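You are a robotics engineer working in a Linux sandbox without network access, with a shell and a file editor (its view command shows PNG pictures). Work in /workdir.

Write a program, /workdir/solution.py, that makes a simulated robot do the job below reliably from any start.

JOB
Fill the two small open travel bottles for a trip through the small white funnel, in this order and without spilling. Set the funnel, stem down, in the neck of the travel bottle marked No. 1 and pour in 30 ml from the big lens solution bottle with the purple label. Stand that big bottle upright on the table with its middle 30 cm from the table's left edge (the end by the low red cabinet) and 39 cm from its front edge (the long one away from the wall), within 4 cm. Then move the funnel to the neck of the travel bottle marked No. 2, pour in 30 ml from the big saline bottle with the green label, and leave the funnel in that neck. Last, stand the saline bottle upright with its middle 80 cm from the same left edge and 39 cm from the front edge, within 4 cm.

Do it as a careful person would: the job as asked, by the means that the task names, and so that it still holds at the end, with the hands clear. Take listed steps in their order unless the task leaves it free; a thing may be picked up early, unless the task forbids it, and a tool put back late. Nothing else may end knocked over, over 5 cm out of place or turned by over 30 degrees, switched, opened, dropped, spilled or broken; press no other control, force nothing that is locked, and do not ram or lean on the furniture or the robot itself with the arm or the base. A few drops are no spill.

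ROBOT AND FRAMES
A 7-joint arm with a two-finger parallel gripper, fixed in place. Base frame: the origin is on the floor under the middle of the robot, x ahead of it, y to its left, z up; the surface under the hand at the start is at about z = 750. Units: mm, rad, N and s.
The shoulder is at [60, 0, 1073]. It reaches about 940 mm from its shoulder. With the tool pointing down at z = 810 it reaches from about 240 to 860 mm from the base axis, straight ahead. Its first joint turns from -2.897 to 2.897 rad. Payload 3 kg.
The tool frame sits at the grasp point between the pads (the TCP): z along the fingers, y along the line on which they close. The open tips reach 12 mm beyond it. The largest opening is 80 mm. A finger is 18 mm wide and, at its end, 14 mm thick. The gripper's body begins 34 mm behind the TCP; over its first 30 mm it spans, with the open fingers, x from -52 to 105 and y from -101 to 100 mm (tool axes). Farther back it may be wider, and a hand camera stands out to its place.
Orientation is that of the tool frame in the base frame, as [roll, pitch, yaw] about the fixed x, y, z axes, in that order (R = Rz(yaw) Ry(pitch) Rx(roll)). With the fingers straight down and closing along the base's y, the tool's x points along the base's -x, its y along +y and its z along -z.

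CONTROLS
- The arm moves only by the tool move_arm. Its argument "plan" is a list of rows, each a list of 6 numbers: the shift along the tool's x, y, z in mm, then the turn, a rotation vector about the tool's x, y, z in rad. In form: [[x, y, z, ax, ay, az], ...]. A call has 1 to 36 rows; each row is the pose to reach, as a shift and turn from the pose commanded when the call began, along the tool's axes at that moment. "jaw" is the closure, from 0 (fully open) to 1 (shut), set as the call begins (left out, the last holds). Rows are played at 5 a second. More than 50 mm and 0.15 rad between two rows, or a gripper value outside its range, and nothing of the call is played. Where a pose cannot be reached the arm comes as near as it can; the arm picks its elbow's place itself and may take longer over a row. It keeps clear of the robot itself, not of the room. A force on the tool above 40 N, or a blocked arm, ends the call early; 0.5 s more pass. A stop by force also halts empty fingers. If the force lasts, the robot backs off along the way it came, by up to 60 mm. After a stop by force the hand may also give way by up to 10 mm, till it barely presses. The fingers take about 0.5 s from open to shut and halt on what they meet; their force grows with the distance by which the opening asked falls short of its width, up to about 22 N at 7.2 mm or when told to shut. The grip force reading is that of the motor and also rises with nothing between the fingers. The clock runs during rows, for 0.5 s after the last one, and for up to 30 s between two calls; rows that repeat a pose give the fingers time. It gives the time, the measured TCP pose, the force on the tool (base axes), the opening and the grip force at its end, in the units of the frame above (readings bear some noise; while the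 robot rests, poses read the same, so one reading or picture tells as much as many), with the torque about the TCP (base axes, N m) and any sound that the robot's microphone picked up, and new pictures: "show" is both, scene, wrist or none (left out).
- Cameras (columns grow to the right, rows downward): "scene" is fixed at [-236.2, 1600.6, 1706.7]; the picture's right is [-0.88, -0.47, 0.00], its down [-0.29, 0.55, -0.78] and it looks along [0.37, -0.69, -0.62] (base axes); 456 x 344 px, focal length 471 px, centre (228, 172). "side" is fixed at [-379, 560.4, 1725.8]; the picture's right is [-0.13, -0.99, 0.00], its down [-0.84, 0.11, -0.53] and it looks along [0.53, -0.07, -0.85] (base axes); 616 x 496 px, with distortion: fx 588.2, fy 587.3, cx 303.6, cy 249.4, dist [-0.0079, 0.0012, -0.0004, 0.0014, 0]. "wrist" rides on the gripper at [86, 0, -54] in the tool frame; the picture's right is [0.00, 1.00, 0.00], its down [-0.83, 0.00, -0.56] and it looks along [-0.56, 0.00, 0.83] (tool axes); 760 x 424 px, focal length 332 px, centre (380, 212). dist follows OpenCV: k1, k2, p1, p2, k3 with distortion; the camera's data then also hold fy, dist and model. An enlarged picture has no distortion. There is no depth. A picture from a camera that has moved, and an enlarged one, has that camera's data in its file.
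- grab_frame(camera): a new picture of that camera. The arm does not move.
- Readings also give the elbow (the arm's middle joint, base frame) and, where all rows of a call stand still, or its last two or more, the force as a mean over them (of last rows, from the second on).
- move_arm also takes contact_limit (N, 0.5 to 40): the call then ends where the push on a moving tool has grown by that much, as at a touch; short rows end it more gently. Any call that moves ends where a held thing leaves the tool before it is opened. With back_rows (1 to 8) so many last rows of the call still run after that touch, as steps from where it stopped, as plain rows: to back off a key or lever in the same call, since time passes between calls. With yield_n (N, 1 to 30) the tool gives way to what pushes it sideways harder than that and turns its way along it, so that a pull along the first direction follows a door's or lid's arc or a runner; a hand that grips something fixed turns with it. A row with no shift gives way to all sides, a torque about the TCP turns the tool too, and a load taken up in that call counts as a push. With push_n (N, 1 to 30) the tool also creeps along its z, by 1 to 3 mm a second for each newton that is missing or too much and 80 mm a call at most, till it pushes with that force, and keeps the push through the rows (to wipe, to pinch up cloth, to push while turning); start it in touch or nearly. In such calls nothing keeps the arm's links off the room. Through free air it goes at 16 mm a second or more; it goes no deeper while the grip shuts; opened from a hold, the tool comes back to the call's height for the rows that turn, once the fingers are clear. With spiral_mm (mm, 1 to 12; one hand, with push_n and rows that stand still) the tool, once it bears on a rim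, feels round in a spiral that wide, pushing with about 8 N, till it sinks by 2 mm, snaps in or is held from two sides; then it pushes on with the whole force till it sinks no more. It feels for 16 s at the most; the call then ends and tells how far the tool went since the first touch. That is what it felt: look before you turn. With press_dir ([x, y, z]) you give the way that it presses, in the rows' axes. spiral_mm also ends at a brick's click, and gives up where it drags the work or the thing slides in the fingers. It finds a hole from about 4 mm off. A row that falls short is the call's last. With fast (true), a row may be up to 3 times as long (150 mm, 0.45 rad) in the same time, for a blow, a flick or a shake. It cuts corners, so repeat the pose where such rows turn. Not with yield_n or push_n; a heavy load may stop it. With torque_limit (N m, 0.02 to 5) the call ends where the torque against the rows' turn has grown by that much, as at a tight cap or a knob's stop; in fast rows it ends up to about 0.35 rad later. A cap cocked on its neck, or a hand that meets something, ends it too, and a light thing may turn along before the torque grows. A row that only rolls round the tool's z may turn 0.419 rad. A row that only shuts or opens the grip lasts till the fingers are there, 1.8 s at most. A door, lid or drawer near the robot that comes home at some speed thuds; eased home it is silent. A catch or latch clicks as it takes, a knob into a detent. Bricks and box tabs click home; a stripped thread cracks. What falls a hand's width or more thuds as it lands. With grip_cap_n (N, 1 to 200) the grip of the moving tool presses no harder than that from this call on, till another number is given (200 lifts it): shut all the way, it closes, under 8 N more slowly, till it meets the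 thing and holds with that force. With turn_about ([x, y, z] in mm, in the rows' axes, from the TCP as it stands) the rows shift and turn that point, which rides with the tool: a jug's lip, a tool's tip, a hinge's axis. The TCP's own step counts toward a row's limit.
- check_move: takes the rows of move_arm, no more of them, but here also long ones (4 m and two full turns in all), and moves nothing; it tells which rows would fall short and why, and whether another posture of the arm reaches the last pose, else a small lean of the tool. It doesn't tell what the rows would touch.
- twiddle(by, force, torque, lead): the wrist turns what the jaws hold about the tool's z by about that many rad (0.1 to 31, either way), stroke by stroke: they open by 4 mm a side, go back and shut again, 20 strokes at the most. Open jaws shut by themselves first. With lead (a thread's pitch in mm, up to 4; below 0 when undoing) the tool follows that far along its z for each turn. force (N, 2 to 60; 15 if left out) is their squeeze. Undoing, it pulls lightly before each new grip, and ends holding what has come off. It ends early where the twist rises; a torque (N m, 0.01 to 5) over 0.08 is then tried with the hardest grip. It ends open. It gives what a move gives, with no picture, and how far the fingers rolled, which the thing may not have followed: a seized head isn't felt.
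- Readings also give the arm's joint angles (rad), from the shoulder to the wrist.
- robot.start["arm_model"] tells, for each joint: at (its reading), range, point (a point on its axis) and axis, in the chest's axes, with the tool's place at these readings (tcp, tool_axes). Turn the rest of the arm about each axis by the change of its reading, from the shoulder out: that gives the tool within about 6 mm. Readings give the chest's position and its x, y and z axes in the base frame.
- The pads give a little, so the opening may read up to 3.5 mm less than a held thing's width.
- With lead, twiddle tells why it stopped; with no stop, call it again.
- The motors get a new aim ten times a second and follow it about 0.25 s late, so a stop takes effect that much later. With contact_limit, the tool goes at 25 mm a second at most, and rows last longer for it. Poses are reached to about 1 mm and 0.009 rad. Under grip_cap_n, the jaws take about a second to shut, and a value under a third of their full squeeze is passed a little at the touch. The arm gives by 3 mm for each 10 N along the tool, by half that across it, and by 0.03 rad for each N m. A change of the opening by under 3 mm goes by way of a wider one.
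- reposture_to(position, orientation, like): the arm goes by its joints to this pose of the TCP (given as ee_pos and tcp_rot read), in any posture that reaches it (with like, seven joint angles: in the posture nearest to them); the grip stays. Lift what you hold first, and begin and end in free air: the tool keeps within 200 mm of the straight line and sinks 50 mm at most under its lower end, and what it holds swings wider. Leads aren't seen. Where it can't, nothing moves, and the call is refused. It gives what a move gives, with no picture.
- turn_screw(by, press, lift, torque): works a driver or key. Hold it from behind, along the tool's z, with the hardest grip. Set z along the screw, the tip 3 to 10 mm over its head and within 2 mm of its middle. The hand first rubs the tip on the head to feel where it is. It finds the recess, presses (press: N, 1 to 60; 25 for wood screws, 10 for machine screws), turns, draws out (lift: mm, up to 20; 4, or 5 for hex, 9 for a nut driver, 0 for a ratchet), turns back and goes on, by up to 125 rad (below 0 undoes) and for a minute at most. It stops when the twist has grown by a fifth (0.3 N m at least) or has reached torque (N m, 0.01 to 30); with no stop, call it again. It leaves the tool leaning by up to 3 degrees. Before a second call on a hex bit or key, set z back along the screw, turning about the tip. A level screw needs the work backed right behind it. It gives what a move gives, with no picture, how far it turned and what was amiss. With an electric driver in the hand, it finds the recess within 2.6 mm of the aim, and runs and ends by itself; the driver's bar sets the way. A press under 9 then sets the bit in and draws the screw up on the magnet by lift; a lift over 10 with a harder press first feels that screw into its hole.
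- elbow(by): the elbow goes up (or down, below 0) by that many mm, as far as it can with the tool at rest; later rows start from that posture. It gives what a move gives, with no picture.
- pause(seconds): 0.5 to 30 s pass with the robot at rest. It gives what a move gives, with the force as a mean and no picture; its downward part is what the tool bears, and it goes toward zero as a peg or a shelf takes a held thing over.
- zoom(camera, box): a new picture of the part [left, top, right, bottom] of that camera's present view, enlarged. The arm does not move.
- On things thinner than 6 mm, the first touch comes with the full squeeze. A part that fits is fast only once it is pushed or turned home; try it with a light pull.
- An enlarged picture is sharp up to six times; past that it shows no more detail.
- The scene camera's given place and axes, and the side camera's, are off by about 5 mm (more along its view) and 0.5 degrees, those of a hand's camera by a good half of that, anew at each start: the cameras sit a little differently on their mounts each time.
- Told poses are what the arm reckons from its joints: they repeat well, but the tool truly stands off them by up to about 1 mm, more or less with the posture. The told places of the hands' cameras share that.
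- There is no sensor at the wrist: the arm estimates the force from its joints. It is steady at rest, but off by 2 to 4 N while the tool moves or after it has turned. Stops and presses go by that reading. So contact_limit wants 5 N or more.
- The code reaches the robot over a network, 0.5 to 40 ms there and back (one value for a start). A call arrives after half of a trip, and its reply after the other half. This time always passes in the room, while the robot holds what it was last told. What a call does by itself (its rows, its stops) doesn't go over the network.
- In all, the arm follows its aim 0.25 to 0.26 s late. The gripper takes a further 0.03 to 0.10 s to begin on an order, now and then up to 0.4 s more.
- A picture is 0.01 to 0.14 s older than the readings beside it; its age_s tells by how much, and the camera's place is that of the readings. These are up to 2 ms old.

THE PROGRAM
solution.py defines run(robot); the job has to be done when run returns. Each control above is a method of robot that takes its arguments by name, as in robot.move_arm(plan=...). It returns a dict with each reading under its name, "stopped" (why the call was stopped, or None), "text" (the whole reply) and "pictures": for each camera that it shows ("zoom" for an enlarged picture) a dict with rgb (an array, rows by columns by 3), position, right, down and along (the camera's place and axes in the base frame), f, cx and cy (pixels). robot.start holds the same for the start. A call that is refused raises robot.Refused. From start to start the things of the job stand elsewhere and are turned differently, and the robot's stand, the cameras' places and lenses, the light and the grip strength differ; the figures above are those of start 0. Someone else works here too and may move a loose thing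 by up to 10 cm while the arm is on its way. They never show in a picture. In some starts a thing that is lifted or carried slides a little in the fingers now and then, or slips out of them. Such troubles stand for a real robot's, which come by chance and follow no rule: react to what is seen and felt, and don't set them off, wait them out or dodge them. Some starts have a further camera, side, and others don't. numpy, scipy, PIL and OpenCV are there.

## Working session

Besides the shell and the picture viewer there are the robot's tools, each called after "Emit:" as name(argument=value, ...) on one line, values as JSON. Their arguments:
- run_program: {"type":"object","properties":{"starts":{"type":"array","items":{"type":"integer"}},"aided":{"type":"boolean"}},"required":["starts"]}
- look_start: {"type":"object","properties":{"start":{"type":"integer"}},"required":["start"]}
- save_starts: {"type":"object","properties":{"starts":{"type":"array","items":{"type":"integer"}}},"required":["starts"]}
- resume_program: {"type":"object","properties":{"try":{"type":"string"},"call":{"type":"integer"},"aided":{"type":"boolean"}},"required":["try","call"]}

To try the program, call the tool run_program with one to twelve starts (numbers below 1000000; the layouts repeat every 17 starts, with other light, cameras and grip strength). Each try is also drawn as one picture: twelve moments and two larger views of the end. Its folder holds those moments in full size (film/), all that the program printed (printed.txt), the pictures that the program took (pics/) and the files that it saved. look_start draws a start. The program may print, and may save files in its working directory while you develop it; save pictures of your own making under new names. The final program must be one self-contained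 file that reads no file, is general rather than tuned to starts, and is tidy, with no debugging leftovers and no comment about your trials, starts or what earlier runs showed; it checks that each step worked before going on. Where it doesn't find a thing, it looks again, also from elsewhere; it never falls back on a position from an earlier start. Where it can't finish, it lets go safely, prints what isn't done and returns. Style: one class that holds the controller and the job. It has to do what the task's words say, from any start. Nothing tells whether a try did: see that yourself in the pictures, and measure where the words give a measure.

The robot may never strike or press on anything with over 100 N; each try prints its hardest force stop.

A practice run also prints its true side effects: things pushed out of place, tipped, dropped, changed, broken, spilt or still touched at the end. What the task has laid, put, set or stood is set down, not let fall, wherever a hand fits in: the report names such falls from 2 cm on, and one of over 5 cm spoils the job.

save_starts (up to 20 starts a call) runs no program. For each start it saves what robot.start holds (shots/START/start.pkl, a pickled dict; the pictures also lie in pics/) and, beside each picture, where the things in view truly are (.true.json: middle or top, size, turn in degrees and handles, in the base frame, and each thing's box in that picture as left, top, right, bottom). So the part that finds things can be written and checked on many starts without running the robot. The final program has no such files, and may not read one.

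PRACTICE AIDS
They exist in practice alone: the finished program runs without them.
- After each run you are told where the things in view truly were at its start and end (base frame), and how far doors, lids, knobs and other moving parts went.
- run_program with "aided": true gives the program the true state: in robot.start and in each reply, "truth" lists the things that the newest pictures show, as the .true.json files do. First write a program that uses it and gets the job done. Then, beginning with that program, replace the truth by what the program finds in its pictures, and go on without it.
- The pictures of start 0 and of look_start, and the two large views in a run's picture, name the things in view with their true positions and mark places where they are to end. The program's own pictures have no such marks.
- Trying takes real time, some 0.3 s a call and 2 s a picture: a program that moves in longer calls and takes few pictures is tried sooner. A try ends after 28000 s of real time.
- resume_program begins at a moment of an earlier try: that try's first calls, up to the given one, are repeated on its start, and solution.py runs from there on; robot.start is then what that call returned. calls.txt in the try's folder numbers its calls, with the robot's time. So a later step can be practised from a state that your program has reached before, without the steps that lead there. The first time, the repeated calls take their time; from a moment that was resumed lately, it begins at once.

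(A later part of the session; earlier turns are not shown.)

```bash
cd /workdir; sed -n 420,860p dev/core.py
```

```text
        box = np.r_[np.maximum(centre - half, 0), np.minimum(centre + half, view["rgb"].shape[1::-1])]
        return self.take_in(self.robot.zoom(camera="wrist", box=box.astype(int).tolist())["pictures"]["zoom"])

    def aim(self, point, heading, dip, distance):
        """Points the wrist camera at a point from above; False if the arm cannot stand there."""
        view = self.wrist_view()
        camera = self.apply(np.linalg.inv(self.tool), view["position"])
        squint = np.arccos(view["along"] @ self.tool[:3, 2])
        axes = self.facing(heading + np.pi, np.pi - dip - squint)
        goal = self.pose(point - distance * self.facing(heading, dip)[:, 2] - axes @ camera, axes)
        q, _ = self.postures(goal[None])
        if not len(q):
            return False
        gap = self.clearance(q, self.load_balls(self.held, self.in_hand))
        cost = self.strain(q) + 100 * (gap < 20) + 0.1 * np.abs(q - self.q).sum(1) + np.abs(q[:, 4]) * 0.3
        if cost.min() >= 100:
            return False
        self.travel([goal] * len(q), q[np.argsort(cost)[:(cost < 100).sum()]])
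        return True

    def heading(self, degrees):
        """A heading given from the table's length, in the base frame."""
        return np.radians(degrees) + np.arctan2(self.table[1, 0], self.table[0, 0])

    # ---------------------------------------------------------------- the table

    def wood_share(self, views, points):
        """From +1 where all views show wood to -1 where none does; 0 where none sees the point."""
        votes = np.array([self.lookup(view["wood"], self.project(view, points)) for view in views])
        return np.nansum(2 * votes - 1, 0) / np.maximum(1, np.isfinite(votes).sum(0))

    def find_table(self, views, height=750.0, cell=10):
        """Lays the table's rectangle over the wood in the pictures, its front toward the robot."""
        ticks = np.arange(-2000, 2000, cell, dtype=float)
        share = self.wood_share(views, np.stack(np.broadcast_arrays(ticks, ticks[:, None], height), -1))
        length, width = (size // cell for size in self.TABLE)
        found = []
        for angle in np.radians(np.arange(360)):
            frame = self.pose(height * UP, self.turn(UP, angle)) @ self.pose(-1500 * X)
            warp = np.c_[frame[:2, :2], (frame[:2, 3] - ticks[0]) / cell]
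            total = cv2.integral(cv2.warpAffine(share.astype(np.float32), warp, (3000 // cell, 1500 // cell),
                                                flags=cv2.WARP_INVERSE_MAP | cv2.INTER_LINEAR))
            inside = (total[width:, length:] - total[:-width, length:]
                      - total[width:, :-length] + total[:-width, :-length])
            row, column = np.unravel_index(inside.argmax(), inside.shape)
            found.append((inside.max(), frame @ self.pose(((column - 0.5) * cell, (row - 0.5) * cell, 0))))
        self.table = max(found, key=lambda entry: entry[0])[1]

    def fit_edges(self, views):
        """Moves the table's frame onto its front and left edges; tells whether both were seen."""
        offsets = np.arange(-150, 150, 1.5)
        along, across = np.arange(60, 1280, 20.0), np.arange(60, 560, 15.0)
        edges = []
        for ticks, points in ((along, self.on_table(along[:, None], offsets)),
                              (across, self.on_table(offsets, across[:, None]))):
            share = self.wood_share(views, points)
            index = np.clip(np.cumsum(share, 1).argmin(1), 10, len(offsets) - 11)
            rows = np.arange(len(ticks))
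            sharp = (share[rows, index - 8] < -0.5) & (share[rows, index + 8] > 0.5)
            edges.append((ticks[sharp], offsets[index[sharp]] + 0.75))
        (along, front), (across, left) = edges
        if min(len(front), len(left)) < 6:
            return False
        du, dv, angle = least_squares(
            lambda x: np.r_[x[1] + x[2] * along - front, x[0] - x[2] * across - left],
            (np.median(left), np.median(front), 0), loss="soft_l1", x_scale=(1, 1, 0.002)).x
        self.table = self.table @ self.pose((du, dv, 0), self.turn(UP, angle))
        return True

    def grain_matches(self, views, height, reach, cell=1.5, half=20):
        """Pixel pairs at which two views show the same patch of wood grain, with their weights."""
        grid = self.on_table(np.arange(0, self.TABLE[0], cell), np.arange(0, self.TABLE[1], cell)[:, None])
        grid[..., 2] = height
        maps = []
        for view in views:
            pixels, smooth = self.project(view, grid), view["smooth"]
            bare = cv2.erode(view["wood"] * (smooth[..., 2] < 0.33 * smooth[..., 0]), np.ones((5, 5)))
            near = np.linalg.norm(grid - view["position"], axis=2) < 750
            seen = ((self.lookup(bare, pixels) > 0.99) & near).astype(np.float32)
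            tone = np.log(view["rgb"][..., :2].astype(np.float32).sum(2) + 8)
            tone = np.nan_to_num(self.lookup(tone, pixels), nan=5)
            mean = cv2.GaussianBlur(tone * seen, (0, 0), 5) / (cv2.GaussianBlur(seen, (0, 0), 5) + 1e-6)
            whole = cv2.erode(seen, np.ones((2 * half + 1,) * 2), borderValue=0) > 0
            maps.append(((cv2.GaussianBlur(tone, (0, 0), 0.9) - mean) * seen, whole, pixels))
        matches, wide, plane = [], half + reach, self.table[:3, :2].T
        for a, b in combinations(range(len(views)), 2):
            both, rows = (maps[a][1] & maps[b][1])[wide:-wide:30, wide:-wide:30], []
            for j, i in np.argwhere(both) * 30 + wide:
                score = cv2.matchTemplate(maps[b][0][j - wide:j + wide + 1, i - wide:i + wide + 1],
                                          maps[a][0][j - half:j + half + 1, i - half:i + half + 1],
                                          cv2.TM_CCOEFF_NORMED)
                row, column = np.unravel_index(score.argmax(), score.shape)
                if score.max() < 0.6 or min(row, column) == 0 or max(row, column) == 2 * reach:
                    continue
                peak = score[row - 1:row + 2, column - 1:column + 2]
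                twist = (peak[0, 0] + peak[2, 2] - peak[0, 2] - peak[2, 0]) / 4
                bend = -np.array([[peak[1] @ (1, -2, 1), twist], [twist, peak[:, 1] @ (1, -2, 1)]])
                if np.linalg.eigvalsh(bend)[0] < 1e-3:
                    continue
                slope = np.array([peak[1, 2] - peak[1, 0], peak[2, 1] - peak[0, 1]]) / 2
                shift = (np.array([column, row]) - reach + np.linalg.solve(bend, slope)) * cell
                rows.append((maps[a][2][j, i], self.project(views[b], grid[j, i] + shift @ plane),
                             np.linalg.cholesky(bend / np.trace(bend)).T @ plane))
            if rows:
                matches.append((a, b, *map(np.array, zip(*rows))))
        return matches

    def calibrate(self, views):
        """Finds how the wrist camera sits on its mount, and the table's height, from the wood grain."""
        def misfit(x):
            cameras, height = [self.remount(view, x) for view in views], self.table[2, 3] + x[6]
            gaps = [np.einsum("nij,nj->ni", weights, self.cast(cameras[a], first, height)
                              - self.cast(cameras[b], second, height)).ravel()
                    for a, b, first, second, weights in matches]
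            return np.concatenate(gaps + [0.3 * x / (8, 8, 8, 0.02, 0.02, 0.02, 2)])

        x = np.zeros(7)
        for reach in (9, 3):
            matches = self.grain_matches([self.remount(view, x) for view in views],
                                         self.table[2, 3] + x[6], reach)
            x = least_squares(misfit, x, loss="soft_l1", f_scale=0.3, x_scale=[1] * 3 + [0.003] * 3 + [1]).x
        self.mount = x[:6]
        self.table[2, 3] += x[6]
        return [self.remount(view, x) for view in views]

    def overview(self, veer):
        """Pictures of the table from several sides, with the fingers and the funnel in them blanked."""
        views, balls = [], self.finger_balls(self.reply["finger_gap"])
        if self.held:
            balls = np.r_[balls, self.load_balls(self.held, self.in_hand)]
        for along, across, heading, dip, distance in self.OVERVIEWS:
            if self.aim(self.on_table(along, across), self.heading(heading + veer), np.radians(dip), distance):
                view, centres = self.snap(), self.apply(self.tool, balls[:, :3])
                radii = 1.3 * balls[:, 3] * view["f"] / ((centres - view["position"]) @ view["along"])
                for pixel, radius in zip(self.project(view, centres).astype(int).tolist(), radii):
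                    cv2.circle(view["blue"], pixel, int(radius), np.nan, -1)
                views.append(view)
        return views

    # ---------------------------------------------------------------- finding things

    def presence(self, views, kind, points):
        """How well the views show the outline of an upright thing standing at each point."""
        total, count = 0, 2 * len(self.MARKS[kind])
        for view in views:
            toward = self.unit((view["position"] - points) * (1, 1, 0))
            aside = np.cross(UP, toward)
            for (degrees, height, radius), side in product(self.MARKS[kind], (1, -1)):
                out = np.cos(np.radians(degrees)) * toward + side * np.sin(np.radians(degrees)) * aside
                inner, outer = (self.lookup(view["blue"], self.project(view, points + height * UP + r * out))
                                for r in (radius - 3, radius + 3))
                step = np.tanh((inner - outer) / (0.5 if kind == "funnel" else 0.15))
                total, count = total + np.nan_to_num(step), count + np.isfinite(step)
        return total / count

    def around(self, name):
        """A grid of the points to which a thing may have been moved."""
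        ticks = np.arange(-135, 136, 3)
        return self.places[name] + np.stack(np.broadcast_arrays(ticks, ticks[:, None], 0), -1)

    def search(self, views, kind, points, count, avoid=()):
        """Up to count places among a grid of points at which things of a kind stand."""
        score, found = self.presence(views, kind, points), []
        for place, radius in avoid:
            score[np.linalg.norm((points - place)[..., :2], axis=-1) < radius] = 0
        while len(found) < count and score.max() > (0.45 if kind == "funnel" else 0.3):
            place = points.reshape(-1, 3)[score.argmax()]
            score[np.linalg.norm(points - place, axis=-1) < 1.8 * self.BULK[kind][0][0]] = 0
            found.append(self.fit(views, kind, self.pose(place), 5)[0][:3, 3])
        return found

    def outline(self, view, kind, pose):
        """Points of a thing's outline, 1 mm apart, and their outward normals in the picture.

        The fingers squeeze the funnel oval along its y, most at the rim.
        """
        held = kind == "near funnel" and self.held == "funnel"
        squeeze = held * (0.02 + 0.0007 * self.reply["grasp_force"]) / self.FUNNEL_HEIGHT
        angles = np.linspace(0, 2 * np.pi, 72, endpoint=False)
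        ring = np.c_[np.cos(angles), np.sin(angles), 0 * angles]
        hulls, points, normals = [], [], []
        for part in self.SHAPES[kind]:
            corners = self.apply(pose, np.concatenate([z * UP + r * ring * (1, 1 - squeeze * z, 0) for z, r in part]))
            corners += np.maximum(0, 5 - (corners - view["position"]) @ view["along"])[:, None] * view["along"]
            pixels = self.project(view, corners).astype(np.float32)
            hull = cv2.convexHull(pixels, returnPoints=False)[:, 0]
            hulls.append((corners[hull], pixels[hull], np.sign(part[0][1])))
        for corners, pixels, solid in hulls:
            sides, flat = np.roll(corners, -1, 0) - corners, np.roll(pixels, -1, 0) - pixels
            lengths = np.linalg.norm(flat, axis=1) * ((corners - view["position"]) @ view["along"]) / view["f"]
            run = np.r_[0, np.cumsum(lengths)]
            ticks = np.arange(0, run[-1])
            side = np.searchsorted(run, ticks, "right") - 1
            samples = corners[side] + sides[side] * ((ticks - run[side]) / lengths[side])[:, None]
            spots = self.project(view, samples)
            out = self.unit(np.c_[flat[side, 1], -flat[side, 0]])
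            out *= solid * np.sign(((spots - pixels.mean(0)) * out).sum(1))[:, None]
            others = [other for _, other, _ in hulls if other is not pixels and solid > 0]
            free = [all(cv2.pointPolygonTest(other, spot, False) < 0 for other in others) for spot in spots.tolist()]
            points.append(samples[free])
            normals.append(out[free])
        return np.concatenate(points), np.concatenate(normals)

    def edge_strength(self, view, kind, points, normals, offsets, blur):
        """How sharply the blue falls at each offset outward from each outline point.

        Before a pale wall, a big bottle may be the darker of the two.
        """
        scale = view["f"] / ((points - view["position"]) @ view["along"])
        pixels = self.project(view, points)[:, None] + offsets[:, None] * (normals * scale[:, None])[:, None]
        blue, width = self.lookup(view["blue"], pixels), max(3, 7 / np.median(scale), 7 * blur)
        fall = -10 * width * gaussian_filter1d(blue, width, axis=1, order=1)
        if kind == "big":
            fall = np.where(np.roll(blue, -12, 1) > 0.7, 1.5 * np.abs(fall), fall)
        return np.tanh(np.maximum(fall, 0)), scale

    def fit(self, views, kind, pose, reach, shifts=(X, Y), tilts=(), pivot=0.0):
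        """Shifts and tilts a thing onto its outline in the views; gives its pose and the fit's quality."""
        def strength(x):
            position = np.clip((x @ effect.T - offsets[0]) / 0.1, 0, len(offsets) - 1.001)
            index, rows = position.astype(int), np.arange(len(effect))
            share = position - index
            return (edges[rows, index] * (1 - share) + edges[rows, index + 1] * share).mean(-1)

        for stage, extent in enumerate((reach, 2.0, 1.0)):
            offsets = np.arange(-1.5 * extent - 2, 1.5 * extent + 2, 0.1)
            centre, effect, edges = self.apply(pose, pivot * UP), [], []
            for view in views:
                points, normals = self.outline(view, kind, pose)
                values, scale = self.edge_strength(view, kind, points, normals, offsets, extent / 10)
                seen = np.isfinite(values[:, len(offsets) // 2])
                motions = list(shifts) + [np.cross(tilt, points - centre) / 50 for tilt in tilts]
                moved = [self.project(view, points + 0.1 * m) - self.project(view, points) for m in motions]
                effect.append(((np.array(moved) * normals).sum(2) * 10 / scale).T[seen])
                edges.append(np.nan_to_num(values[seen]))
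            effect, edges = np.concatenate(effect), np.concatenate(edges)
            if len(effect) < 30:
                return pose, 0.0
            x = np.zeros(effect.shape[1])
            if stage == 0:
                trials = np.zeros((31 * 31, len(x)))
                trials[:, :2] = list(product(np.linspace(-extent, extent, 31), repeat=2))
                x = trials[strength(trials).argmax()]
            simplex = np.vstack([x, x + 0.2 * extent * np.eye(len(x))])
            x = minimize(lambda x: -strength(x), x, method="Nelder-Mead",
                         options=dict(initial_simplex=simplex, xatol=0.01, fatol=1e-5)).x
            axes = self.turn(x[len(shifts):] @ np.reshape(tilts, (-1, 3)), 1 / 50) @ pose[:3, :3]
            pose = self.pose(centre + x[:len(shifts)] @ np.array(shifts) - pivot * axes[:, 2], axes)
        return pose, strength(x)

    def purple_over_green(self, view, place):
        """Above 0 where a big bottle shows a purple label, below where a green one, else 0."""
        toward = view["position"] - place
        angles, heights = np.arctan2(toward[1], toward[0]) + np.linspace(-1.2, 1.2, 40), np.arange(20, 64, 2)
        red, green, blue = self.lookup(view["smooth"], self.project(view, self.wall(place, 33, angles, heights))).T
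        purple, green = (red > 1.3 * green) & (blue > 0.95 * green), green > 1.1 * np.maximum(red, blue)
        return (purple.mean() - green.mean()) * (max(purple.mean(), green.mean()) > 0.05)

    @staticmethod
    def wall(place, radius, angles, heights):
        """Points on an upright cylinder, a row for each height."""
        around = radius * np.c_[np.cos(angles), np.sin(angles), 0 * angles]
        return place + around + heights[:, None, None] * UP

    @staticmethod
    def sketch(line, width, box, blur):
        """A dark stroke within a box, at 8 pixels to the mm."""
        image = np.zeros((int((box[3] - box[1]) * 32), int((box[2] - box[0]) * 32)), np.uint8)
        cv2.polylines(image, [np.int32((np.array(line) - box[:2]) * 32)], False, 255, int(width * 32))
        image = cv2.resize(image.astype(np.float32), None, fx=0.25, fy=0.25, interpolation=cv2.INTER_AREA)
        return -cv2.GaussianBlur(image, (0, 0), blur)

    def one_over_two(self, view, place):
        """Above 0 where a travel bottle's sticker reads 1, below where it reads 2, else 0."""
        place = self.fit([view], "small", self.pose(place), 3)[0][:3, 3]
        toward = view["position"] - place
        angles = np.arctan2(toward[1], toward[0]) + np.arange(-26, 24, 0.125) / 16.9
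        wall = self.wall(place, 16.9, angles, np.arange(44, 14, -0.125))
        flat = np.nan_to_num(self.lookup(view["smooth"], self.project(view, wall)))
        flat = cv2.GaussianBlur(flat[..., 1] + flat[..., 2], (0, 0), 1)
        frame, found = self.sketch(self.FRAME, 1.25, (-8, -5.75, 1.75, 5.75), 2.2), []
        for shear in (-0.12, 0, 0.12):
            image = cv2.warpAffine(flat, np.array([[1, 0, 0], [shear, 1.0, -200 * shear]]), flat.shape[::-1],
                                   borderMode=cv2.BORDER_REPLICATE)
            _, score, _, (column, row) = cv2.minMaxLoc(cv2.matchTemplate(image, frame, cv2.TM_CCOEFF_NORMED))
            found.append((score, image[row + 22:row + 74, column + 14:column + 56]))
        score, window = max(found, key=lambda entry: entry[0])
        one, two = (max(cv2.matchTemplate(window, self.sketch(digit, 0.6, (-5.5, -2, -1.75, 2.75), blur),
                                          cv2.TM_CCOEFF_NORMED).max() for blur in (1.8, 3))
                    for digit in self.DIGITS)
        return one - two + 0.08 if score > 0.72 and max(one, two) > 0.78 else 0.0

    def tell_apart(self, kind, places, views):
        """Puts two like bottles in order: by one that has stayed put, else by reading them from round about."""
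        names = [name for name in self.KINDS if self.KINDS[name] == kind]
        for order in (places, places[::-1]):
            if any(np.linalg.norm(self.places.get(name, np.inf) - place) < 15 for name, place in zip(names, order)):
                return dict(zip(names, order))
        judge = self.purple_over_green if kind == "big" else self.one_over_two
        evidence = sum(judge(view, places[0]) - judge(view, places[1]) for view in views)
        for count, degrees in enumerate((90, 170, 10, 240, 310, 130, 50, 205, 340, 275, 190, 110)):
            if abs(evidence) > 0.4:
                break
            target = places[(count + self.setbacks) % 2] + 40 * UP
            if self.aim(target, self.heading(degrees + 15 * self.setbacks), np.radians(50), 300):
                for sign, place in zip((1, -1), places):
                    if np.linalg.norm(place - self.tool[:3, 3]) < 420 and self.in_view(place + 40 * UP):
                        evidence += sign * judge(self.close_up(place + 40 * UP, 48), place)
        if abs(evidence) < 0.15:
            raise RuntimeError(f"{' and '.join(names)} could not be told apart")
        return dict(zip(names, places[::1 if evidence > 0 else -1]))

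    def find_fallen(self, views, grid, avoid):
        """The pose of the funnel if it lies on its side at one of the whitest points of a grid."""
        white = np.array([self.lookup(view["blue"], self.project(view, grid + 20 * UP)) for view in views])
        white = cv2.GaussianBlur(np.where(np.isfinite(white).sum(0) > 2, np.fmin.reduce(white), 0), (0, 0), 2)
        avoid, fits = list(avoid), []
        for _ in range(4):
            for place, radius in avoid:
                white[np.linalg.norm(grid - place, axis=-1) < radius] = 0
            place = grid.reshape(-1, 3)[white.argmax()]
            avoid.append((place, 50))
            for axes in self.turn(UP, np.arange(10) * np.pi / 5) @ self.turn(Y, self.LYING):
                pose = self.pose(place + 19.6 * UP - 42 * axes[:, 2], axes)
                fits.append(self.fit(views, "funnel", pose, 9, (X, Y), (UP,), 42))
        pose, quality = max(fits, key=lambda entry: entry[1])
        return pose if quality > 0.5 else None

    def find_things(self, views):
        """Finds all bottles and the funnel in the views; tells whether none is missing."""
        grid = self.on_table(np.arange(100, 1130, 4), np.arange(20, 515, 4)[:, None])
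        big, small, others = self.search(views, "big", grid, 2), [], {}
        avoid, self.fallen = [(place, 48) for place in big], None
        if self.held is None:
            seats = np.array([grid + height * UP for height in (self.IN_CUP, self.IN_NECK)])
            for funnel in self.search(views, "funnel", seats, 1, avoid):
                others["funnel"], stand = funnel, np.r_[funnel[:2], self.table[2, 3]]
                avoid.append((stand, 35))
                if funnel[2] - stand[2] > self.IN_NECK / 2:
                    small.append(self.fit(views, "small", self.pose(stand), 3)[0][:3, 3])
                else:
                    others["cup"] = stand
            if not others:
                self.places.pop("funnel", None)
                self.fallen = self.find_fallen(views, grid, avoid)
                if self.fallen is None:
                    return False
                avoid.append((self.apply(self.fallen, 42 * UP), 28))
        small += self.search(views, "small", grid, 2 - len(small), avoid)
        if len(big + small) < 4:
            return False
        if "cup" in self.places and "cup" not in others:
            avoid += [(place, 33) for place in small]
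            others["cup"] = (self.search(views, "cup", self.around("cup"), 1, avoid) or [self.places["cup"]])[0]
        self.places.update(others)
        self.strangers = [(place, "big") for place in big] + [(place, "small") for place in small]
        self.places.update(self.tell_apart("big", big, views))
        self.places.update(self.tell_apart("small", small, []))
        self.strangers = []
        return True

    def survey(self):
        """Finds the table and the things on it, from more and more sides till nothing is missing."""
        fixed, views = [self.develop(picture) for picture in self.robot.start["pictures"].values()], []
        for veer in (0, 35, -35):
            if not self.edges_seen:
                self.find_table(fixed + views)
            views += self.overview(veer + (0, 18, -18)[self.setbacks % 3])
            if not self.edges_seen:
                self.fit_edges(views)
                views = self.calibrate(views)
                self.edges_seen = self.fit_edges(views)
            if self.edges_seen and self.find_things(views):
                return
        raise RuntimeError("not all things were found standing on the table")

    def confirm(self, name, view, slack=4.5):
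        """Measures a standing bottle, which has to be where it was."""
        pose, quality = self.fit([view], self.KINDS[name], self.pose(self.places[name]), slack + 2)
        if quality < 0.3 or np.linalg.norm(pose[:3, 3] - self.places[name]) > slack:
            raise RuntimeError(f"the {name} is not where it was")
        self.places[name] = pose[:3, 3]

    def see_held(self, *earlier):
        """Measures what the fingers hold, which may have slid or swung; gives the picture."""
        big, pinched, fits = self.held != "funnel", self.opening < 80, []
        kind, pivot, least_gap = ("big", 110, 60) if big else ("near funnel", 50, 1 if pinched else 40)
        view = self.snap() if big else self.close_up(self.apply(self.carried(), 33 * UP), 48)
        views = [self.remount(dict(other, told=self.camera), self.mount) for other in (view, *earlier)]
        swings = [(0, angle, 0) for angle in (0, 0.1, -0.1, 0.2, -0.2)]
        if pinched:
            swings = product((0, 0.22, -0.22, 0.45, -0.45), (0, 0.25, -0.25), [0])
        guesses = [(0 * Y, 0, 2)] + [(swing, 0, 9) for swing in swings] + big * [(0 * Y, 18, 9), (0 * Y, 36, 9)]
        for swing, slide, reach in guesses:
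            grip = self.pose(np.zeros(3), self.turn(swing, 1)) @ self.in_hand @ self.pose(-slide * UP)
            grip, quality = self.fit(views, kind, grip, reach, (X, UP, Y), (Y, np.cross(Y, grip[:3, 2])), pivot)
            length, angle = self.span(grip, self.in_hand)
            fits.append((quality - 0.04 * min(1, max(length / 4, angle / 0.05)), grip))
        quality, grip = max(fits, key=lambda entry: entry[0])
        if quality < 0.4 or self.reply["finger_gap"] < least_gap:
            raise RuntimeError(f"the {self.held} is not seen in the fingers")
        self.in_hand = grip
        return view

    def carried(self):
        """The pose of what the fingers hold."""
        return self.tool @ self.in_hand

    # ---------------------------------------------------------------- the funnel

    def rim(self):
        return self.places["funnel"] + self.FUNNEL_HEIGHT * UP

    def see_funnel(self, slack=6):
        """Measures the funnel's rim from close by; it has to be upright and where it was."""
        view = self.close_up(self.rim() - 10 * UP, 50)
        pose, quality = self.fit([view], "near funnel", self.pose(self.places["funnel"]), slack + 2,
                                 (X, Y, UP), (X, Y), self.FUNNEL_HEIGHT)
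        shift = self.apply(pose, self.FUNNEL_HEIGHT * UP) - self.rim()
        if quality < 0.55 or np.linalg.norm(shift) > slack:
            raise RuntimeError("the funnel is not where it should be")
        self.places["funnel"] = self.places["funnel"] + shift

    def follow_funnel(self, view, slack):
        """Gives how far from its place the funnel is seen; beyond the slack, moves the place and its bottle's."""
        place = self.places["funnel"]
        fits = [self.fit([view], "funnel", self.pose(guess), 5)
                for guess in [place] + self.search([view], "funnel", self.around("funnel"), 1)]
        pose, quality = max(fits, key=lambda entry: entry[1])
        if quality < 0.5:
            raise RuntimeError("the funnel is not to be seen in the bottle's neck")
        shift = pose[:3, 3] - place
        if np.linalg.norm(shift) > slack:
            self.places.update({name: self.places[name] + shift for name in self.under_funnel()})
        return np.linalg.norm(shift)

    def hover(self, grasps, costs):
        """Goes over the best of several grasps of the funnel; gives its index."""
        hovers = self.shifted(grasps, 50 * UP)
        q, index = self.postures(hovers)
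        _, cost = self.rehearse(q, [hovers[index], grasps[index]], ignore=self.under_funnel())
```

```bash
cd /workdir; sed -n 860,1392p dev/core.py | head -c 29000
```

```text
        _, cost = self.rehearse(q, [hovers[index], grasps[index]], ignore=self.under_funnel())
        cost += costs[index] + 0.1 * np.abs(q - self.q).sum(1) + 0.3 * np.abs(q[:, 4])
        order = self.best(cost, 12, "take the funnel")
        return index[order[self.travel(hovers[index[order]], q[order])]]

    def take_funnel(self):
        stands, turns = self.under_funnel(), self.facing(np.arange(24) * np.pi / 12, np.pi / 2)
        axes = turns[self.hover(self.pose(self.rim() - self.RIM_DEPTH * UP, turns), np.zeros(len(turns)))]
        for height in (22, 0):
            self.see_funnel()
            grasp = self.pose(self.rim() - self.RIM_DEPTH * UP, axes)
            self.move(self.shifted(grasp, height * UP), speed=60)
        self.grip(0, force=6)
        if not 44 < self.reply["finger_gap"] < 54:
            raise RuntimeError("the fingers missed the funnel")
        self.grip(0)
        self.held, self.taken_from = "funnel", self.places.pop("funnel")
        self.in_hand = np.linalg.inv(self.tool) @ self.pose(self.taken_from, axes * (1, -1, -1))
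        for stand in stands:
            if self.KINDS[stand] == "small":
                self.free_stem(stand)
        self.move(self.shifted(grasp, 60 * UP), speed=50)
        self.see_held()

    def free_stem(self, bottle):
        """Draws the stem a little way out of a neck, and rocks it loose if the bottle comes along."""
        seat, place = self.tool, self.places[bottle]
        for _ in range(5):
            self.move(self.shifted(seat, 9 * UP), speed=10)
            view = self.close_up(place + 40 * UP, 45)
            pose, _ = self.fit([view], "small", self.pose(place + 4 * UP), 7, (UP, seat[:3, 1]))
            if pose[2, 3] - place[2] < 4:
                return
            low = self.shifted(seat, 3 * UP)
            self.play([low] * 2 + [self.shifted(low, self.turn(UP, a)[:, 0] * 2) for a in np.arange(28) * 1.2] + [low])
        raise RuntimeError(f"the funnel sticks in {bottle}")

    def under_funnel(self):
        """The funnel and what it stands in."""
        funnel = self.places.get("funnel", np.inf)
        return [name for name, place in self.places.items() if np.linalg.norm((place - funnel)[:2]) < 15]

    def carry_funnel(self, stand):
        """Brings the funnel over a stand, turned so that the camera sees bare table behind the stem."""
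        load, place = self.load_balls(self.held, self.in_hand), self.places[stand]
        seat = place + (self.IN_CUP if stand == "cup" else self.IN_NECK) * UP
        seats = self.holding(seat, self.turn(UP, np.arange(24) * np.pi / 12))
        hovers = self.shifted(seats, 52 * UP)
        behind = place - 65 * seats[:, :3, 0]
        clutter = sum(np.maximum(0, 1 - np.linalg.norm(behind - other, axis=1) / 90)
                      for name, other in self.places.items() if name != stand)
        ways = []
        for height in (170, 240):
            up = self.pose(np.r_[self.tool[:2, 3], self.table[2, 3] + height], self.tool[:3, :3])
            over = self.shifted(hovers, (up[2, 3] - hovers[:, 2, 3:]) * UP)
            q, cost = self.rehearse(np.tile(self.q, (len(seats), 1)), [up, over, hovers], load, [stand])
            cost += self.rehearse(q, [hovers, seats], None, [stand])[1]
            cost += 0.1 * np.abs(q - self.q).sum(1) + height / 100 + 4 * clutter
            ways += zip(cost, [up] * len(cost), over, hovers)
        way = ways[self.best(np.array([way[0] for way in ways]), 1, "carry the funnel")[0]]
        self.move(*way[1:], speed=110)

    def see_mouth(self, bottle):
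        """Measures a travel bottle's mouth and the stem in the fingers, from over it and from both sides."""
        hover, mouths, stems = self.tool, [], []
        self.confirm(bottle, self.close_up(self.places[bottle] + 55 * UP, 55))
        mouth = self.places[bottle] + self.SMALL_HEIGHT * UP
        for side in (-1, 1):
            self.move(self.shifted(hover, 35 * side * hover[:3, 1]), speed=100)
            mouths.append(self.close_up(mouth, 22))
            stems.append(self.see_held())
        self.move(hover, speed=100)
        self.see_held(*stems)
        mouth, quality = self.fit(mouths, "mouth", self.pose(mouth), 2, (X, Y, UP))
        if quality < 0.5:
            raise RuntimeError(f"the mouth of {bottle} is not seen")
        return mouth[:3, 3]

    def funnel_has_slid(self):
        """Tells whether the funnel has slid in the fingers; the finer measure taken before is kept."""
        grip = self.in_hand
        self.see_held()
        seen, self.in_hand = self.in_hand, grip
        return self.span(seen, grip)[0] > 2.5

    def upright_at(self, tip):
        """The nearest pose of the tool that has the funnel upright with its tip at a point."""
        axes = self.carried()[:3, :3]
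        lean = self.turn(self.unit(np.cross(axes[:, 2], UP)), np.arccos(min(1, axes[2, 2])))
        return self.holding(tip, lean @ axes)

    def enter_mouth(self, mouth):
        """Lines the stem up just over the mouth and tries it; tells whether it went in."""
        self.move(self.upright_at(mouth + 12 * UP), speed=60)
        for count in range(5):
            if self.funnel_has_slid():
                return False
            miss = mouth + 3 * UP - self.carried()[:3, 3]
            if count == 4 or (np.linalg.norm(miss[:2]) < 0.5 and abs(miss[2]) < 1.5):
                break
            self.nudge(miss * (1, 1, 0) + max(0, miss[2] + 8) * UP, min(miss[2], -8) * UP)
        for step, depth in ((miss[2] - 7, 2.3), (-4, 5.5), (-8, 13)):
            self.nudge(step * UP)
            if self.carried()[2, 3] > mouth[2] - depth:
                return False
        return True

    def put_funnel(self, bottle):
        self.carry_funnel(bottle)
        hover = self.tool
        for attempt in range(9):
            probe = 0.6 * np.sqrt(max(0, attempt - 1)) * self.turn(UP, 2.4 * attempt)[:, 0]
            if self.enter_mouth(self.see_mouth(bottle) + probe):
                break
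            self.move(self.pose(np.r_[self.tool[:2, 3], hover[2, 3]], self.tool[:3, :3]), speed=50)
        else:
            raise RuntimeError(f"the funnel's stem does not go into {bottle}")
        self.see_held()
        self.confirm(bottle, self.close_up(self.places[bottle] + 45 * UP, 55))
        if np.linalg.norm((self.carried()[:3, 3] - self.places[bottle])[:2]) > 6:
            raise RuntimeError(f"the funnel's stem is beside {bottle}")
        self.release(self.places[bottle] + self.IN_NECK * UP)
        self.move(self.shifted(self.tool, 45 * UP), speed=60)
        self.see_funnel()

    def return_funnel(self):
        """Sets the funnel down in its cup."""
        self.carry_funnel("cup")
        self.move(self.upright_at(self.places["cup"] + (self.IN_CUP + 2) * UP), speed=25, contact_limit=6)
        self.release(self.places["cup"] + self.IN_CUP * UP)
        self.move(self.tool @ self.pose(-60 * UP), speed=60)

    def rescue_funnel(self):
        """Pinches a fallen funnel's wall at the top, so that it swings stem down, and takes it to its cup."""
        wall = self.pose((-23, 0, 52))
        options = product((-1, 2, 4.5), (0, -0.3, 0.3), (-np.pi / 2, np.pi / 2), (1, 0.7, 0.4))
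        shallows, leans, sides, swings = np.array(list(options)).T
        axes = self.turn(Y, leans) @ self.turn(UP, sides) @ self.turn(Y, np.pi + self.PINCHED)
        grips = self.pose(shallows[:, None] * UP, axes) @ np.linalg.inv(wall)
        righted = self.pose(np.zeros(3), self.turn(Y, swings * (self.PINCHED - self.LYING)))
        pinches = wall @ righted @ np.linalg.inv(grips @ wall)
        self.spread(28)
        choice = self.hover(self.fallen @ pinches, shallows + 10 * np.abs(leans))
        view = self.close_up(self.apply(self.fallen, 35 * UP), 50)
        lying, quality = self.fit([view], "near funnel", self.fallen, 6, (X, Y), (UP,), 42)
        if quality < 0.45:
            raise RuntimeError("the fallen funnel is not where it was")
        pinch = lying @ pinches[choice]
        self.move(pinch, speed=40)
        self.grip(0, force=8)
        self.held, self.in_hand = "funnel", grips[choice]
        try:
            self.move(self.shifted(pinch, 50 * UP), speed=20)
            self.grip(0)
            self.see_held()
        except RuntimeError:
            self.held = None
            self.move(self.shifted(pinch, 20 * UP), speed=20)
            raise
        self.return_funnel()
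        self.spread(80)

    # ---------------------------------------------------------------- the big bottles

    def holding(self, origin, axes):
        """The tool's pose that puts the thing in the hand at an origin with these axes."""
        return self.pose(origin, axes) @ np.linalg.inv(self.in_hand)

    def side_grip(self, height):
        """A big bottle's pose in level fingers that hold it at a height."""
        return self.pose((-height, 0, self.GRIP_DEPTH), self.facing(0, 0))

    def standing(self, place, heading, height=0.0, back=0.0):
        axes = self.turn(UP, heading)
        return self.holding(place + height * UP - back * axes[..., 0], axes)

    def gauging(self, way):
        """The pose in which the camera sees the levels in both bottles."""
        axes = self.turn(UP, way[..., 0])
        origin = self.rim() - 210 * axes[..., 0] + 190 * way[..., 2:] * axes[..., 1]
        origin[..., 2] = self.table[2, 3] + self.CARRY + 6
        return self.holding(origin, axes @ self.turn(Y, 0.17))

    def pouring(self, way, tilt, short=9.0, above=15.0):
        """The pose with the bottle tilted, its lip short of the funnel's middle and above its rim."""
        heading, swing = way[..., 0], way[..., 1]
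        toward = self.turn(UP, heading + swing)[..., 0]
        axes = self.turn(np.cross(UP, toward), tilt) @ self.turn(UP, heading)
        lip = self.LIP * self.turn(UP, swing)[..., 0] + self.BIG_HEIGHT * UP
        lip = np.einsum("...ij,...j->...i", axes, lip)
        return self.holding(self.rim() - short * toward + above * UP - lip, axes)

    def ready(self, way, tilt):
        """The poses on the way to pouring: upright beside the funnel, and tilted short of the flow."""
        tilted = self.pouring(way, tilt, 13, 25)
        origin = tilted[..., :3, 3].copy()
        origin[..., 2] = self.table[2, 3]
        return self.standing(origin, way[..., 0], self.CARRY), tilted

    def lifted(self, tool):
        """The poses above these at which the bottle clears the small things."""
        bottom = (tool @ self.in_hand)[..., 2:3, 3]
        return self.shifted(tool, (self.table[2, 3] + self.CARRY - bottom) * UP)

    def plan_pours(self, q, starts, bottle, count):
        """Ways to pour (heading, swing of the spout, side to gauge from) that follow on each start."""
        options = np.array(list(product(np.radians(np.arange(0, 360, 15)),
                                        np.radians((-78, -60, -45, 45, 60, 78)), (-1, 1))))
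        ahead = starts[:, :2, 2] @ np.array([np.cos(options[:, 0]), np.sin(options[:, 0])])
        source, option = np.nonzero(ahead > -0.45)
        ways, load = options[option], self.load_balls(bottle, self.in_hand)
        gauge, (upright, tilted) = self.gauging(ways), self.ready(ways, np.radians(66))
        q, cost = self.rehearse(q[source], [starts[source], gauge, upright], load, [bottle])
        for beyond in (0, 280):  # The level shows best with wood behind it.
            spot = self.apply(np.linalg.inv(self.table) @ gauge @ self.in_hand, beyond * X)[:, :2]
            cost += 1.5 * np.clip(1 - np.minimum(spot, self.TABLE - spot).min(1) / 130, 0, 1)
        keep = cost < 100
        source, ways, q, cost, upright, tilted = (a[keep] for a in (source, ways, q, cost, upright, tilted))
        self.best(cost, 1, f"pour from the {bottle}")
        keys = [upright, tilted, self.pouring(ways, np.radians(75)), self.pouring(ways, np.radians(86))]
        cost += 2 * self.rehearse(q, keys, load, [bottle] + self.under_funnel())[1]
        cost += np.abs(np.abs(ways[:, 1]) - np.radians(60))
        order = self.best(cost, count, f"pour from the {bottle}")
        return source[order], ways[order], q[order], upright[order], cost[order]

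    def plan_stands(self, q, starts, bottle, goal, refuges):
        """Ways that follow on each start to stand the bottle at its goal, a little beside it, or at a refuge."""
        spots = np.r_[[goal], goal + 16 * self.turn(UP, np.arange(4) * np.pi / 2)[..., 0], refuges]
        detours = np.r_[0, [0.7] * 4, self.REFUGE_COST + np.linalg.norm(refuges - refuges[0], axis=1) / 30]
        source, heading, spot = np.array(list(np.ndindex(len(q), 30, len(spots)))).T
        heading = heading * np.pi / 15
        keep = (starts[source, :2, 2] * np.c_[np.cos(heading), np.sin(heading)]).sum(1) > -0.45
        source, heading, spot = source[keep], heading[keep], spot[keep]
        places = spots[spot]
        down = self.standing(places, heading)
        keys = [starts[source], self.lifted(down), down, self.standing(places, heading, 0, 45),
                self.standing(places, heading, 90, 90)]
        ends, cost = self.rehearse(q[source], keys[:3], self.load_balls(bottle, self.in_hand), [bottle])
        cost += self.rehearse(ends, keys[2:], None, [bottle])[1] + 0.05 * np.abs(ends - q[source]).sum(1)
        return source, places, heading, cost + detours[spot]

    def plan_grasp(self, bottle, goal, to_pour):
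        """Headings and postures for the grasps from which pouring and standing go best."""
        headings, place = np.radians(np.arange(0, 360, 10)), self.places[bottle]
        q, index = self.postures(self.standing(place, headings, 80, 100))
        headings = headings[index]
        keys = [self.standing(place, headings, *offset) for offset in ((80, 100), (0, 48), (0, 0), (self.CARRY, 0))]
        ends, cost = self.rehearse(q, keys, None, [bottle])
        cost += 100 * (self.clearance(q) < 10)
        order = self.best(cost, len(cost), f"grasp the {bottle}")
        order = np.concatenate([order[side * q[order, 4] > 0][:12:2] for side in (-1, 1)])
        ends, poses, cost = ends[order], keys[-1][order], cost[order]
        if to_pour:
            source, _, ends, poses, pour_cost = self.plan_pours(ends, poses, bottle, 200)
            source, first = np.unique(source, return_index=True)
            order, ends, poses, cost = order[source], ends[first], poses[first], cost[source] + pour_cost[first]
        source, _, _, stand_cost = self.plan_stands(ends, poses, bottle, goal, place[None])
        ranks = self.best(cost[source] + stand_cost, len(source), f"stand the {bottle} at its place")
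        choices = list(dict.fromkeys(order[source[ranks]]))
        return headings[choices], q[choices]

    def take_bottle(self, bottle, goal, to_pour):
        self.in_hand = self.side_grip(self.GRIP_HEIGHT)
        headings, postures = self.plan_grasp(bottle, goal, to_pour)
        heading = headings[self.travel(self.standing(self.places[bottle], headings, 80, 100), postures)]
        self.confirm(bottle, self.snap())
        for back in (48, 0):
            self.move(self.standing(self.places[bottle], heading, 0, back), speed=70)
            self.confirm(bottle, self.snap())
        self.grip(0)
        if not 60 < self.reply["finger_gap"] < 70:
            raise RuntimeError(f"the fingers missed the {bottle}")
        self.held, self.taken_from = bottle, self.places.pop(bottle)
        self.in_hand = np.linalg.inv(self.tool) @ self.pose(self.taken_from, self.turn(UP, heading))
        self.in_hand[1, 3] = 0
        self.move(self.lifted(self.tool), speed=70)
        self.see_held()

    def choose_stand(self, goal, refuge):
        """The place and heading at which to stand the held bottle: the goal, else the refuge, else any free spot."""
        spare = self.on_table(*np.array(list(product(range(200, 901, 140), (110, 250, 430)))).T)
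        for refuges in (refuge[None], np.r_[[refuge], spare]):
            if len(refuges) > 1:
                self.withdraw()
            _, places, headings, cost = self.plan_stands(self.q[None], self.tool[None], self.held, goal, refuges)
            if cost.min() < self.REFUGE_COST:
                break
        choice = self.best(cost, 1, f"stand the {self.held} down")[0]
        return places[choice], headings[choice]

    def leave_bottle(self, place, heading):
        self.release(place)
        self.move(self.shifted(self.tool, 3 * UP - 45 * self.tool[:3, 2]), speed=50)
        self.move(self.standing(place, heading, 90, 90), speed=100)

    def stand_bottle(self, goal, refuge):
        bottle, (place, heading) = self.held, self.choose_stand(goal, refuge)
        for height in (self.CARRY, 16):
            self.move(self.standing(place, heading, height), speed=110, spin=0.4)
            self.see_held()
        for _ in range(3):
            self.move(self.standing(place, heading, -2), speed=10, contact_limit=6)
            self.see_held()
            if self.carried()[2, 3] < place[2] + 2.5:
                break
        else:
            raise RuntimeError(f"the {bottle} does not come down on the table")
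        self.leave_bottle(place, heading)
        self.confirm(bottle, self.snap(), 8)

    def stand_by_feel(self):
        """Stands a bottle that has slid out of sight, maybe down to its neck, on the table close by."""
        self.in_hand = self.side_grip(self.BIG_HEIGHT + 10)
        below = self.apply(np.linalg.inv(self.table), self.tool[:3, 3])[:2]
        place, heading = self.choose_stand(self.on_table(*np.clip(below, 110, (1100, 480))), self.taken_from)
        self.move(*(self.standing(place, heading, height) for height in (self.CARRY, 5)), speed=60, spin=0.3)
        for _ in range(6):
            height = self.tool[2, 3]
            self.move(self.standing(place, heading, -90), speed=12, contact_limit=6)
            if self.tool[2, 3] > height - 2:
                break
        self.leave_bottle(place, heading)

    # ---------------------------------------------------------------- dosing

    def bore(self):
        """Heights along a big bottle, half a mm apart, and its inner radius at each."""
        heights = np.arange(0.25, self.BIG_HEIGHT, 0.5)
        profile = np.array(self.SHAPES["big"][0] + [(134, self.LIP + self.WALL)])
        return heights, np.interp(heights, *profile.T) - self.WALL

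    def volume(self, level):
        heights, radii = self.bore()
        return np.interp(level, heights + 0.25, np.cumsum(np.pi * radii ** 2) / 2000)

    def capacity(self, tilt):
        """What a big bottle holds at a tilt without running over."""
        heights, radii = self.bore()
        x = np.clip((self.LIP + (heights - self.BIG_HEIGHT) / np.tan(tilt)[..., None]) / radii, -1, 1)
        return (radii ** 2 * (np.arccos(x) - x * np.sqrt(1 - x ** 2))).sum(-1) / 2000

    def tilt_for(self, volume):
        return brentq(lambda tilt: self.capacity(tilt) - volume, 0.3, 1.9)

    def outflow(self, volume, record, cling):
        """What runs over the lip during a record of times and tilts."""
        left, (times, tilts) = volume, np.array(record).T
        tilts = np.interp(np.arange(times[0], times[-1], 0.05), times, tilts)
        for capacity in self.capacity(np.subtract.outer(tilts, cling)):
            left = left - 0.05 * self.RUNOFF * np.maximum(0, left - capacity)
        return volume - left

    def level(self, view, pose, bore, levels, sector):
        """The height along a bottle's axis of the liquid's grey surface, and how plain its edge is."""
        angles, axis = np.linspace(-sector, sector, 90)[:, None], pose[:3, 2]
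        aside = self.unit(np.cross(axis, pose[:3, 3] - view["position"]))
        ring = np.cos(angles) * np.cross(aside, axis) + np.sin(angles) * aside
        ring -= ring[:, 2:] / axis[2] * axis
        grey = cv2.GaussianBlur(view["smooth"][..., 1] / view["smooth"][..., 0], (0, 0), 0.8)
        middles = pose[:3, 3] + levels[:, None, None] * axis
        inner, outer = (self.lookup(grey, self.project(view, middles + r * ring)) for r in (bore - 0.5, bore + 0.5))
        score = np.nan_to_num(np.tanh((inner - outer) / 0.12)).mean(1)
        weights = np.maximum(0, score - score.max() + 0.1) * (np.abs(levels - levels[score.argmax()]) < 1.5)
        return weights @ levels / weights.sum(), score.max()

    def gauge(self, way):
        """Goes to the gauging pose; gives the volume in the held bottle and how far the funnel has moved."""
        self.move(self.gauging(way), speed=110, spin=0.4)
        for _ in range(3):
            self.check(self.robot.pause(seconds=1.5))
            view = self.see_held()
            level, quality = self.level(view, self.carried(), self.BIG_BORE, np.arange(55, 115, 0.05), 1.0)
            if quality > 0.45:
                return self.volume(level), self.follow_funnel(view, 8)
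        raise RuntimeError(f"the level in the {self.held} is not seen")

    def filling(self, small, given):
        """What a travel bottle holds: the mean of what was given and its own level, where that is plain."""
        area = np.pi * self.SMALL_BORE ** 2 / 1000
        view = self.close_up(self.places[small] + 50 * UP, 62)
        pose, _ = self.fit([view], "small", self.pose(self.places[small]), 3)
        levels = 1 + given / area + np.arange(-4, 4, 0.1)
        level, quality = self.level(view, pose, self.SMALL_BORE, levels, np.pi)
        return (given + (level - 1) * area) / 2 if quality > 0.4 and given > 18 else given

    def tip(self, way, tilt, rows, wait=0):
        """Waits, then tilts the bottle about its lip; gives the times and tilts that it went through."""
        def lean():
            return np.arccos(self.carried()[2, 2])

        before, shares = lean(), np.r_[np.zeros(wait), np.arange(1, rows + 1) / rows]
        self.play(self.between(self.tool, self.pouring(way, tilt), shares))
        now = self.reply["time_s"]
        return [(now - 0.25 - 0.2 * rows, before), (now - 0.25, lean()), (now, lean())]

    def pour(self, way, volume, amount, cling):
        """Dips the bottle briefly, so that about that amount runs out; gives the times and tilts."""
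        brink = self.tilt_for(volume) + cling
        upright, tilted = self.ready(way, brink - 0.145)
        self.move(upright, speed=110)
        try:
            self.move(tilted, speed=60, spin=0.3)
            if self.follow_funnel(self.see_held(), 0) > 8:
                raise RuntimeError("the funnel has moved")
            record = self.tip(way, brink - 0.035, 8)
            record += self.tip(way, self.tilt_for(volume - min(22, 2 + 4.5 * amount)) + cling, 5)
            now, tilt = record[-1]
            waits = np.linspace(0, 1.5 * amount, 5)
            poured = [self.outflow(volume, record + [(end, tilt), (end + 0.6, tilt - 0.08)], cling)
                      for end in now + 0.3 + 0.2 * waits]
            record += self.tip(way, tilt - 0.08, 3, int(np.interp(amount, poured, waits)))
        finally:
            upright, tilted = self.ready(way, brink - 0.145)
            self.move(tilted, speed=12, spin=0.1)
            self.move(upright, speed=60, spin=0.35)
        return record

    def dose(self, small):
        """Pours in ever smaller portions, measuring after each and learning the brink, till the dose is in."""
        way, record, before = None, None, None
        clings = self.CLING + np.linspace(-0.03, 0.03, 41)
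        misfit = ((clings - self.CLING) / 0.006) ** 2
        for _ in range(14):
            if way is None:
                way = self.plan_pours(self.q[None], self.tool[None], self.held, 1)[1][0]
            volume, moved = self.gauge(way)
            self.filled[small] = self.filling(small, self.full.get(self.held, volume) - volume)
            if not self.lacks(small):
                return
            if abs(self.in_hand[0, 3] + self.GRIP_HEIGHT) > 14 or self.in_hand[0, 2] < 0.99:
                raise RuntimeError(f"the {self.held} has slid too far in the fingers")
            if record:
                poured = before - volume
                misfit = 0.8 * misfit + ((self.outflow(before, record, clings) - poured) / (1 + poured / 20)) ** 2
            if moved > 8:
                way = record = None
                continue
            self.full.setdefault(self.held, volume)
            amount = 0.52 * (self.DOSE - self.filled[small]) + 0.7
            before, record = volume, self.pour(way, volume, amount, clings[misfit.argmin()])
        raise RuntimeError(f"the dose does not get into {small}")

    # ---------------------------------------------------------------- the job

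    def lacks(self, small):
        return self.filled[small] < self.DOSE - self.DOSE_SLACK

    def astray(self, big, spot):
        return big not in self.places or np.linalg.norm(self.places[big] - self.on_table(*spot)) > self.PLACE_SLACK

    def undone(self):
        left = []
        for big, small, spot in self.ORDERS:
            if self.lacks(small):
                left.append(f"{small} has {self.filled[small]:.0f} of its {self.DOSE:.0f} ml")
            if self.astray(big, spot):
                left.append(f"the {big} is not at its place")
        if small not in self.under_funnel():
            left.append(f"the funnel is not in {small}")
        return left

    def serve(self, big, small, spot):
        """Does what is left of one order."""
        if (self.lacks(small) or small == self.ORDERS[-1][1]) and small not in self.under_funnel():
            if self.held is None:
                self.take_funnel()
            self.put_funnel(small)
        if self.held is None and (self.lacks(small) or self.astray(big, spot)):
            self.take_bottle(big, self.on_table(*spot), self.lacks(small))
            if self.lacks(small):
                self.dose(small)
            self.stand_bottle(self.on_table(*spot), self.taken_from)

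    def recover(self):
        """Sets down a bottle or a badly held funnel, opens empty fingers and raises the hand over all things."""
        self.note(self.robot.pause(seconds=1.0))
        if self.reply["finger_gap"] < 1:
            self.held = None
        try:
            if self.held:
                self.see_held()
        except RuntimeError:
            (self.return_funnel if self.held == "funnel" else self.stand_by_feel)()
        if self.held and self.opening < 80:
            self.return_funnel()
        for big, small, spot in self.ORDERS:
            if self.held == big and self.lacks(small):
                self.stand_bottle(self.taken_from, self.on_table(*spot))
            elif self.held == big:
                self.stand_bottle(self.on_table(*spot), self.taken_from)
        if self.held is None:
            self.grip(self.opening)
        self.withdraw()
        if self.opening < 80:
            self.spread(80)

    def work(self):
        for _ in range(self.ROUNDS):
            try:
                if self.table is not None:
                    self.recover()
                self.survey()
                if self.fallen is not None:
                    self.rescue_funnel()
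                if not self.undone():
                    return
                for big, small, spot in self.ORDERS:
                    self.serve(big, small, spot)
                    if self.lacks(small) or self.astray(big, spot):
                        break
            except Exception as trouble:
                self.setback(trouble)
        self.give_up()

    def give_up(self):
        """Sets down what the hand holds and tells what is not done."""
        for _ in range(3):
            try:
                self.recover()
                if self.held:
                    self.return_funnel()
                break
            except Exception as trouble:
                self.setback(trouble)
        print("Not done:", "; ".join(self.undone() or ["the last look at the table"]))

    def setback(self, trouble):
        self.setbacks += 1
        print("Setback:", trouble)


def run(robot):
    BottleFiller(robot).work()
```

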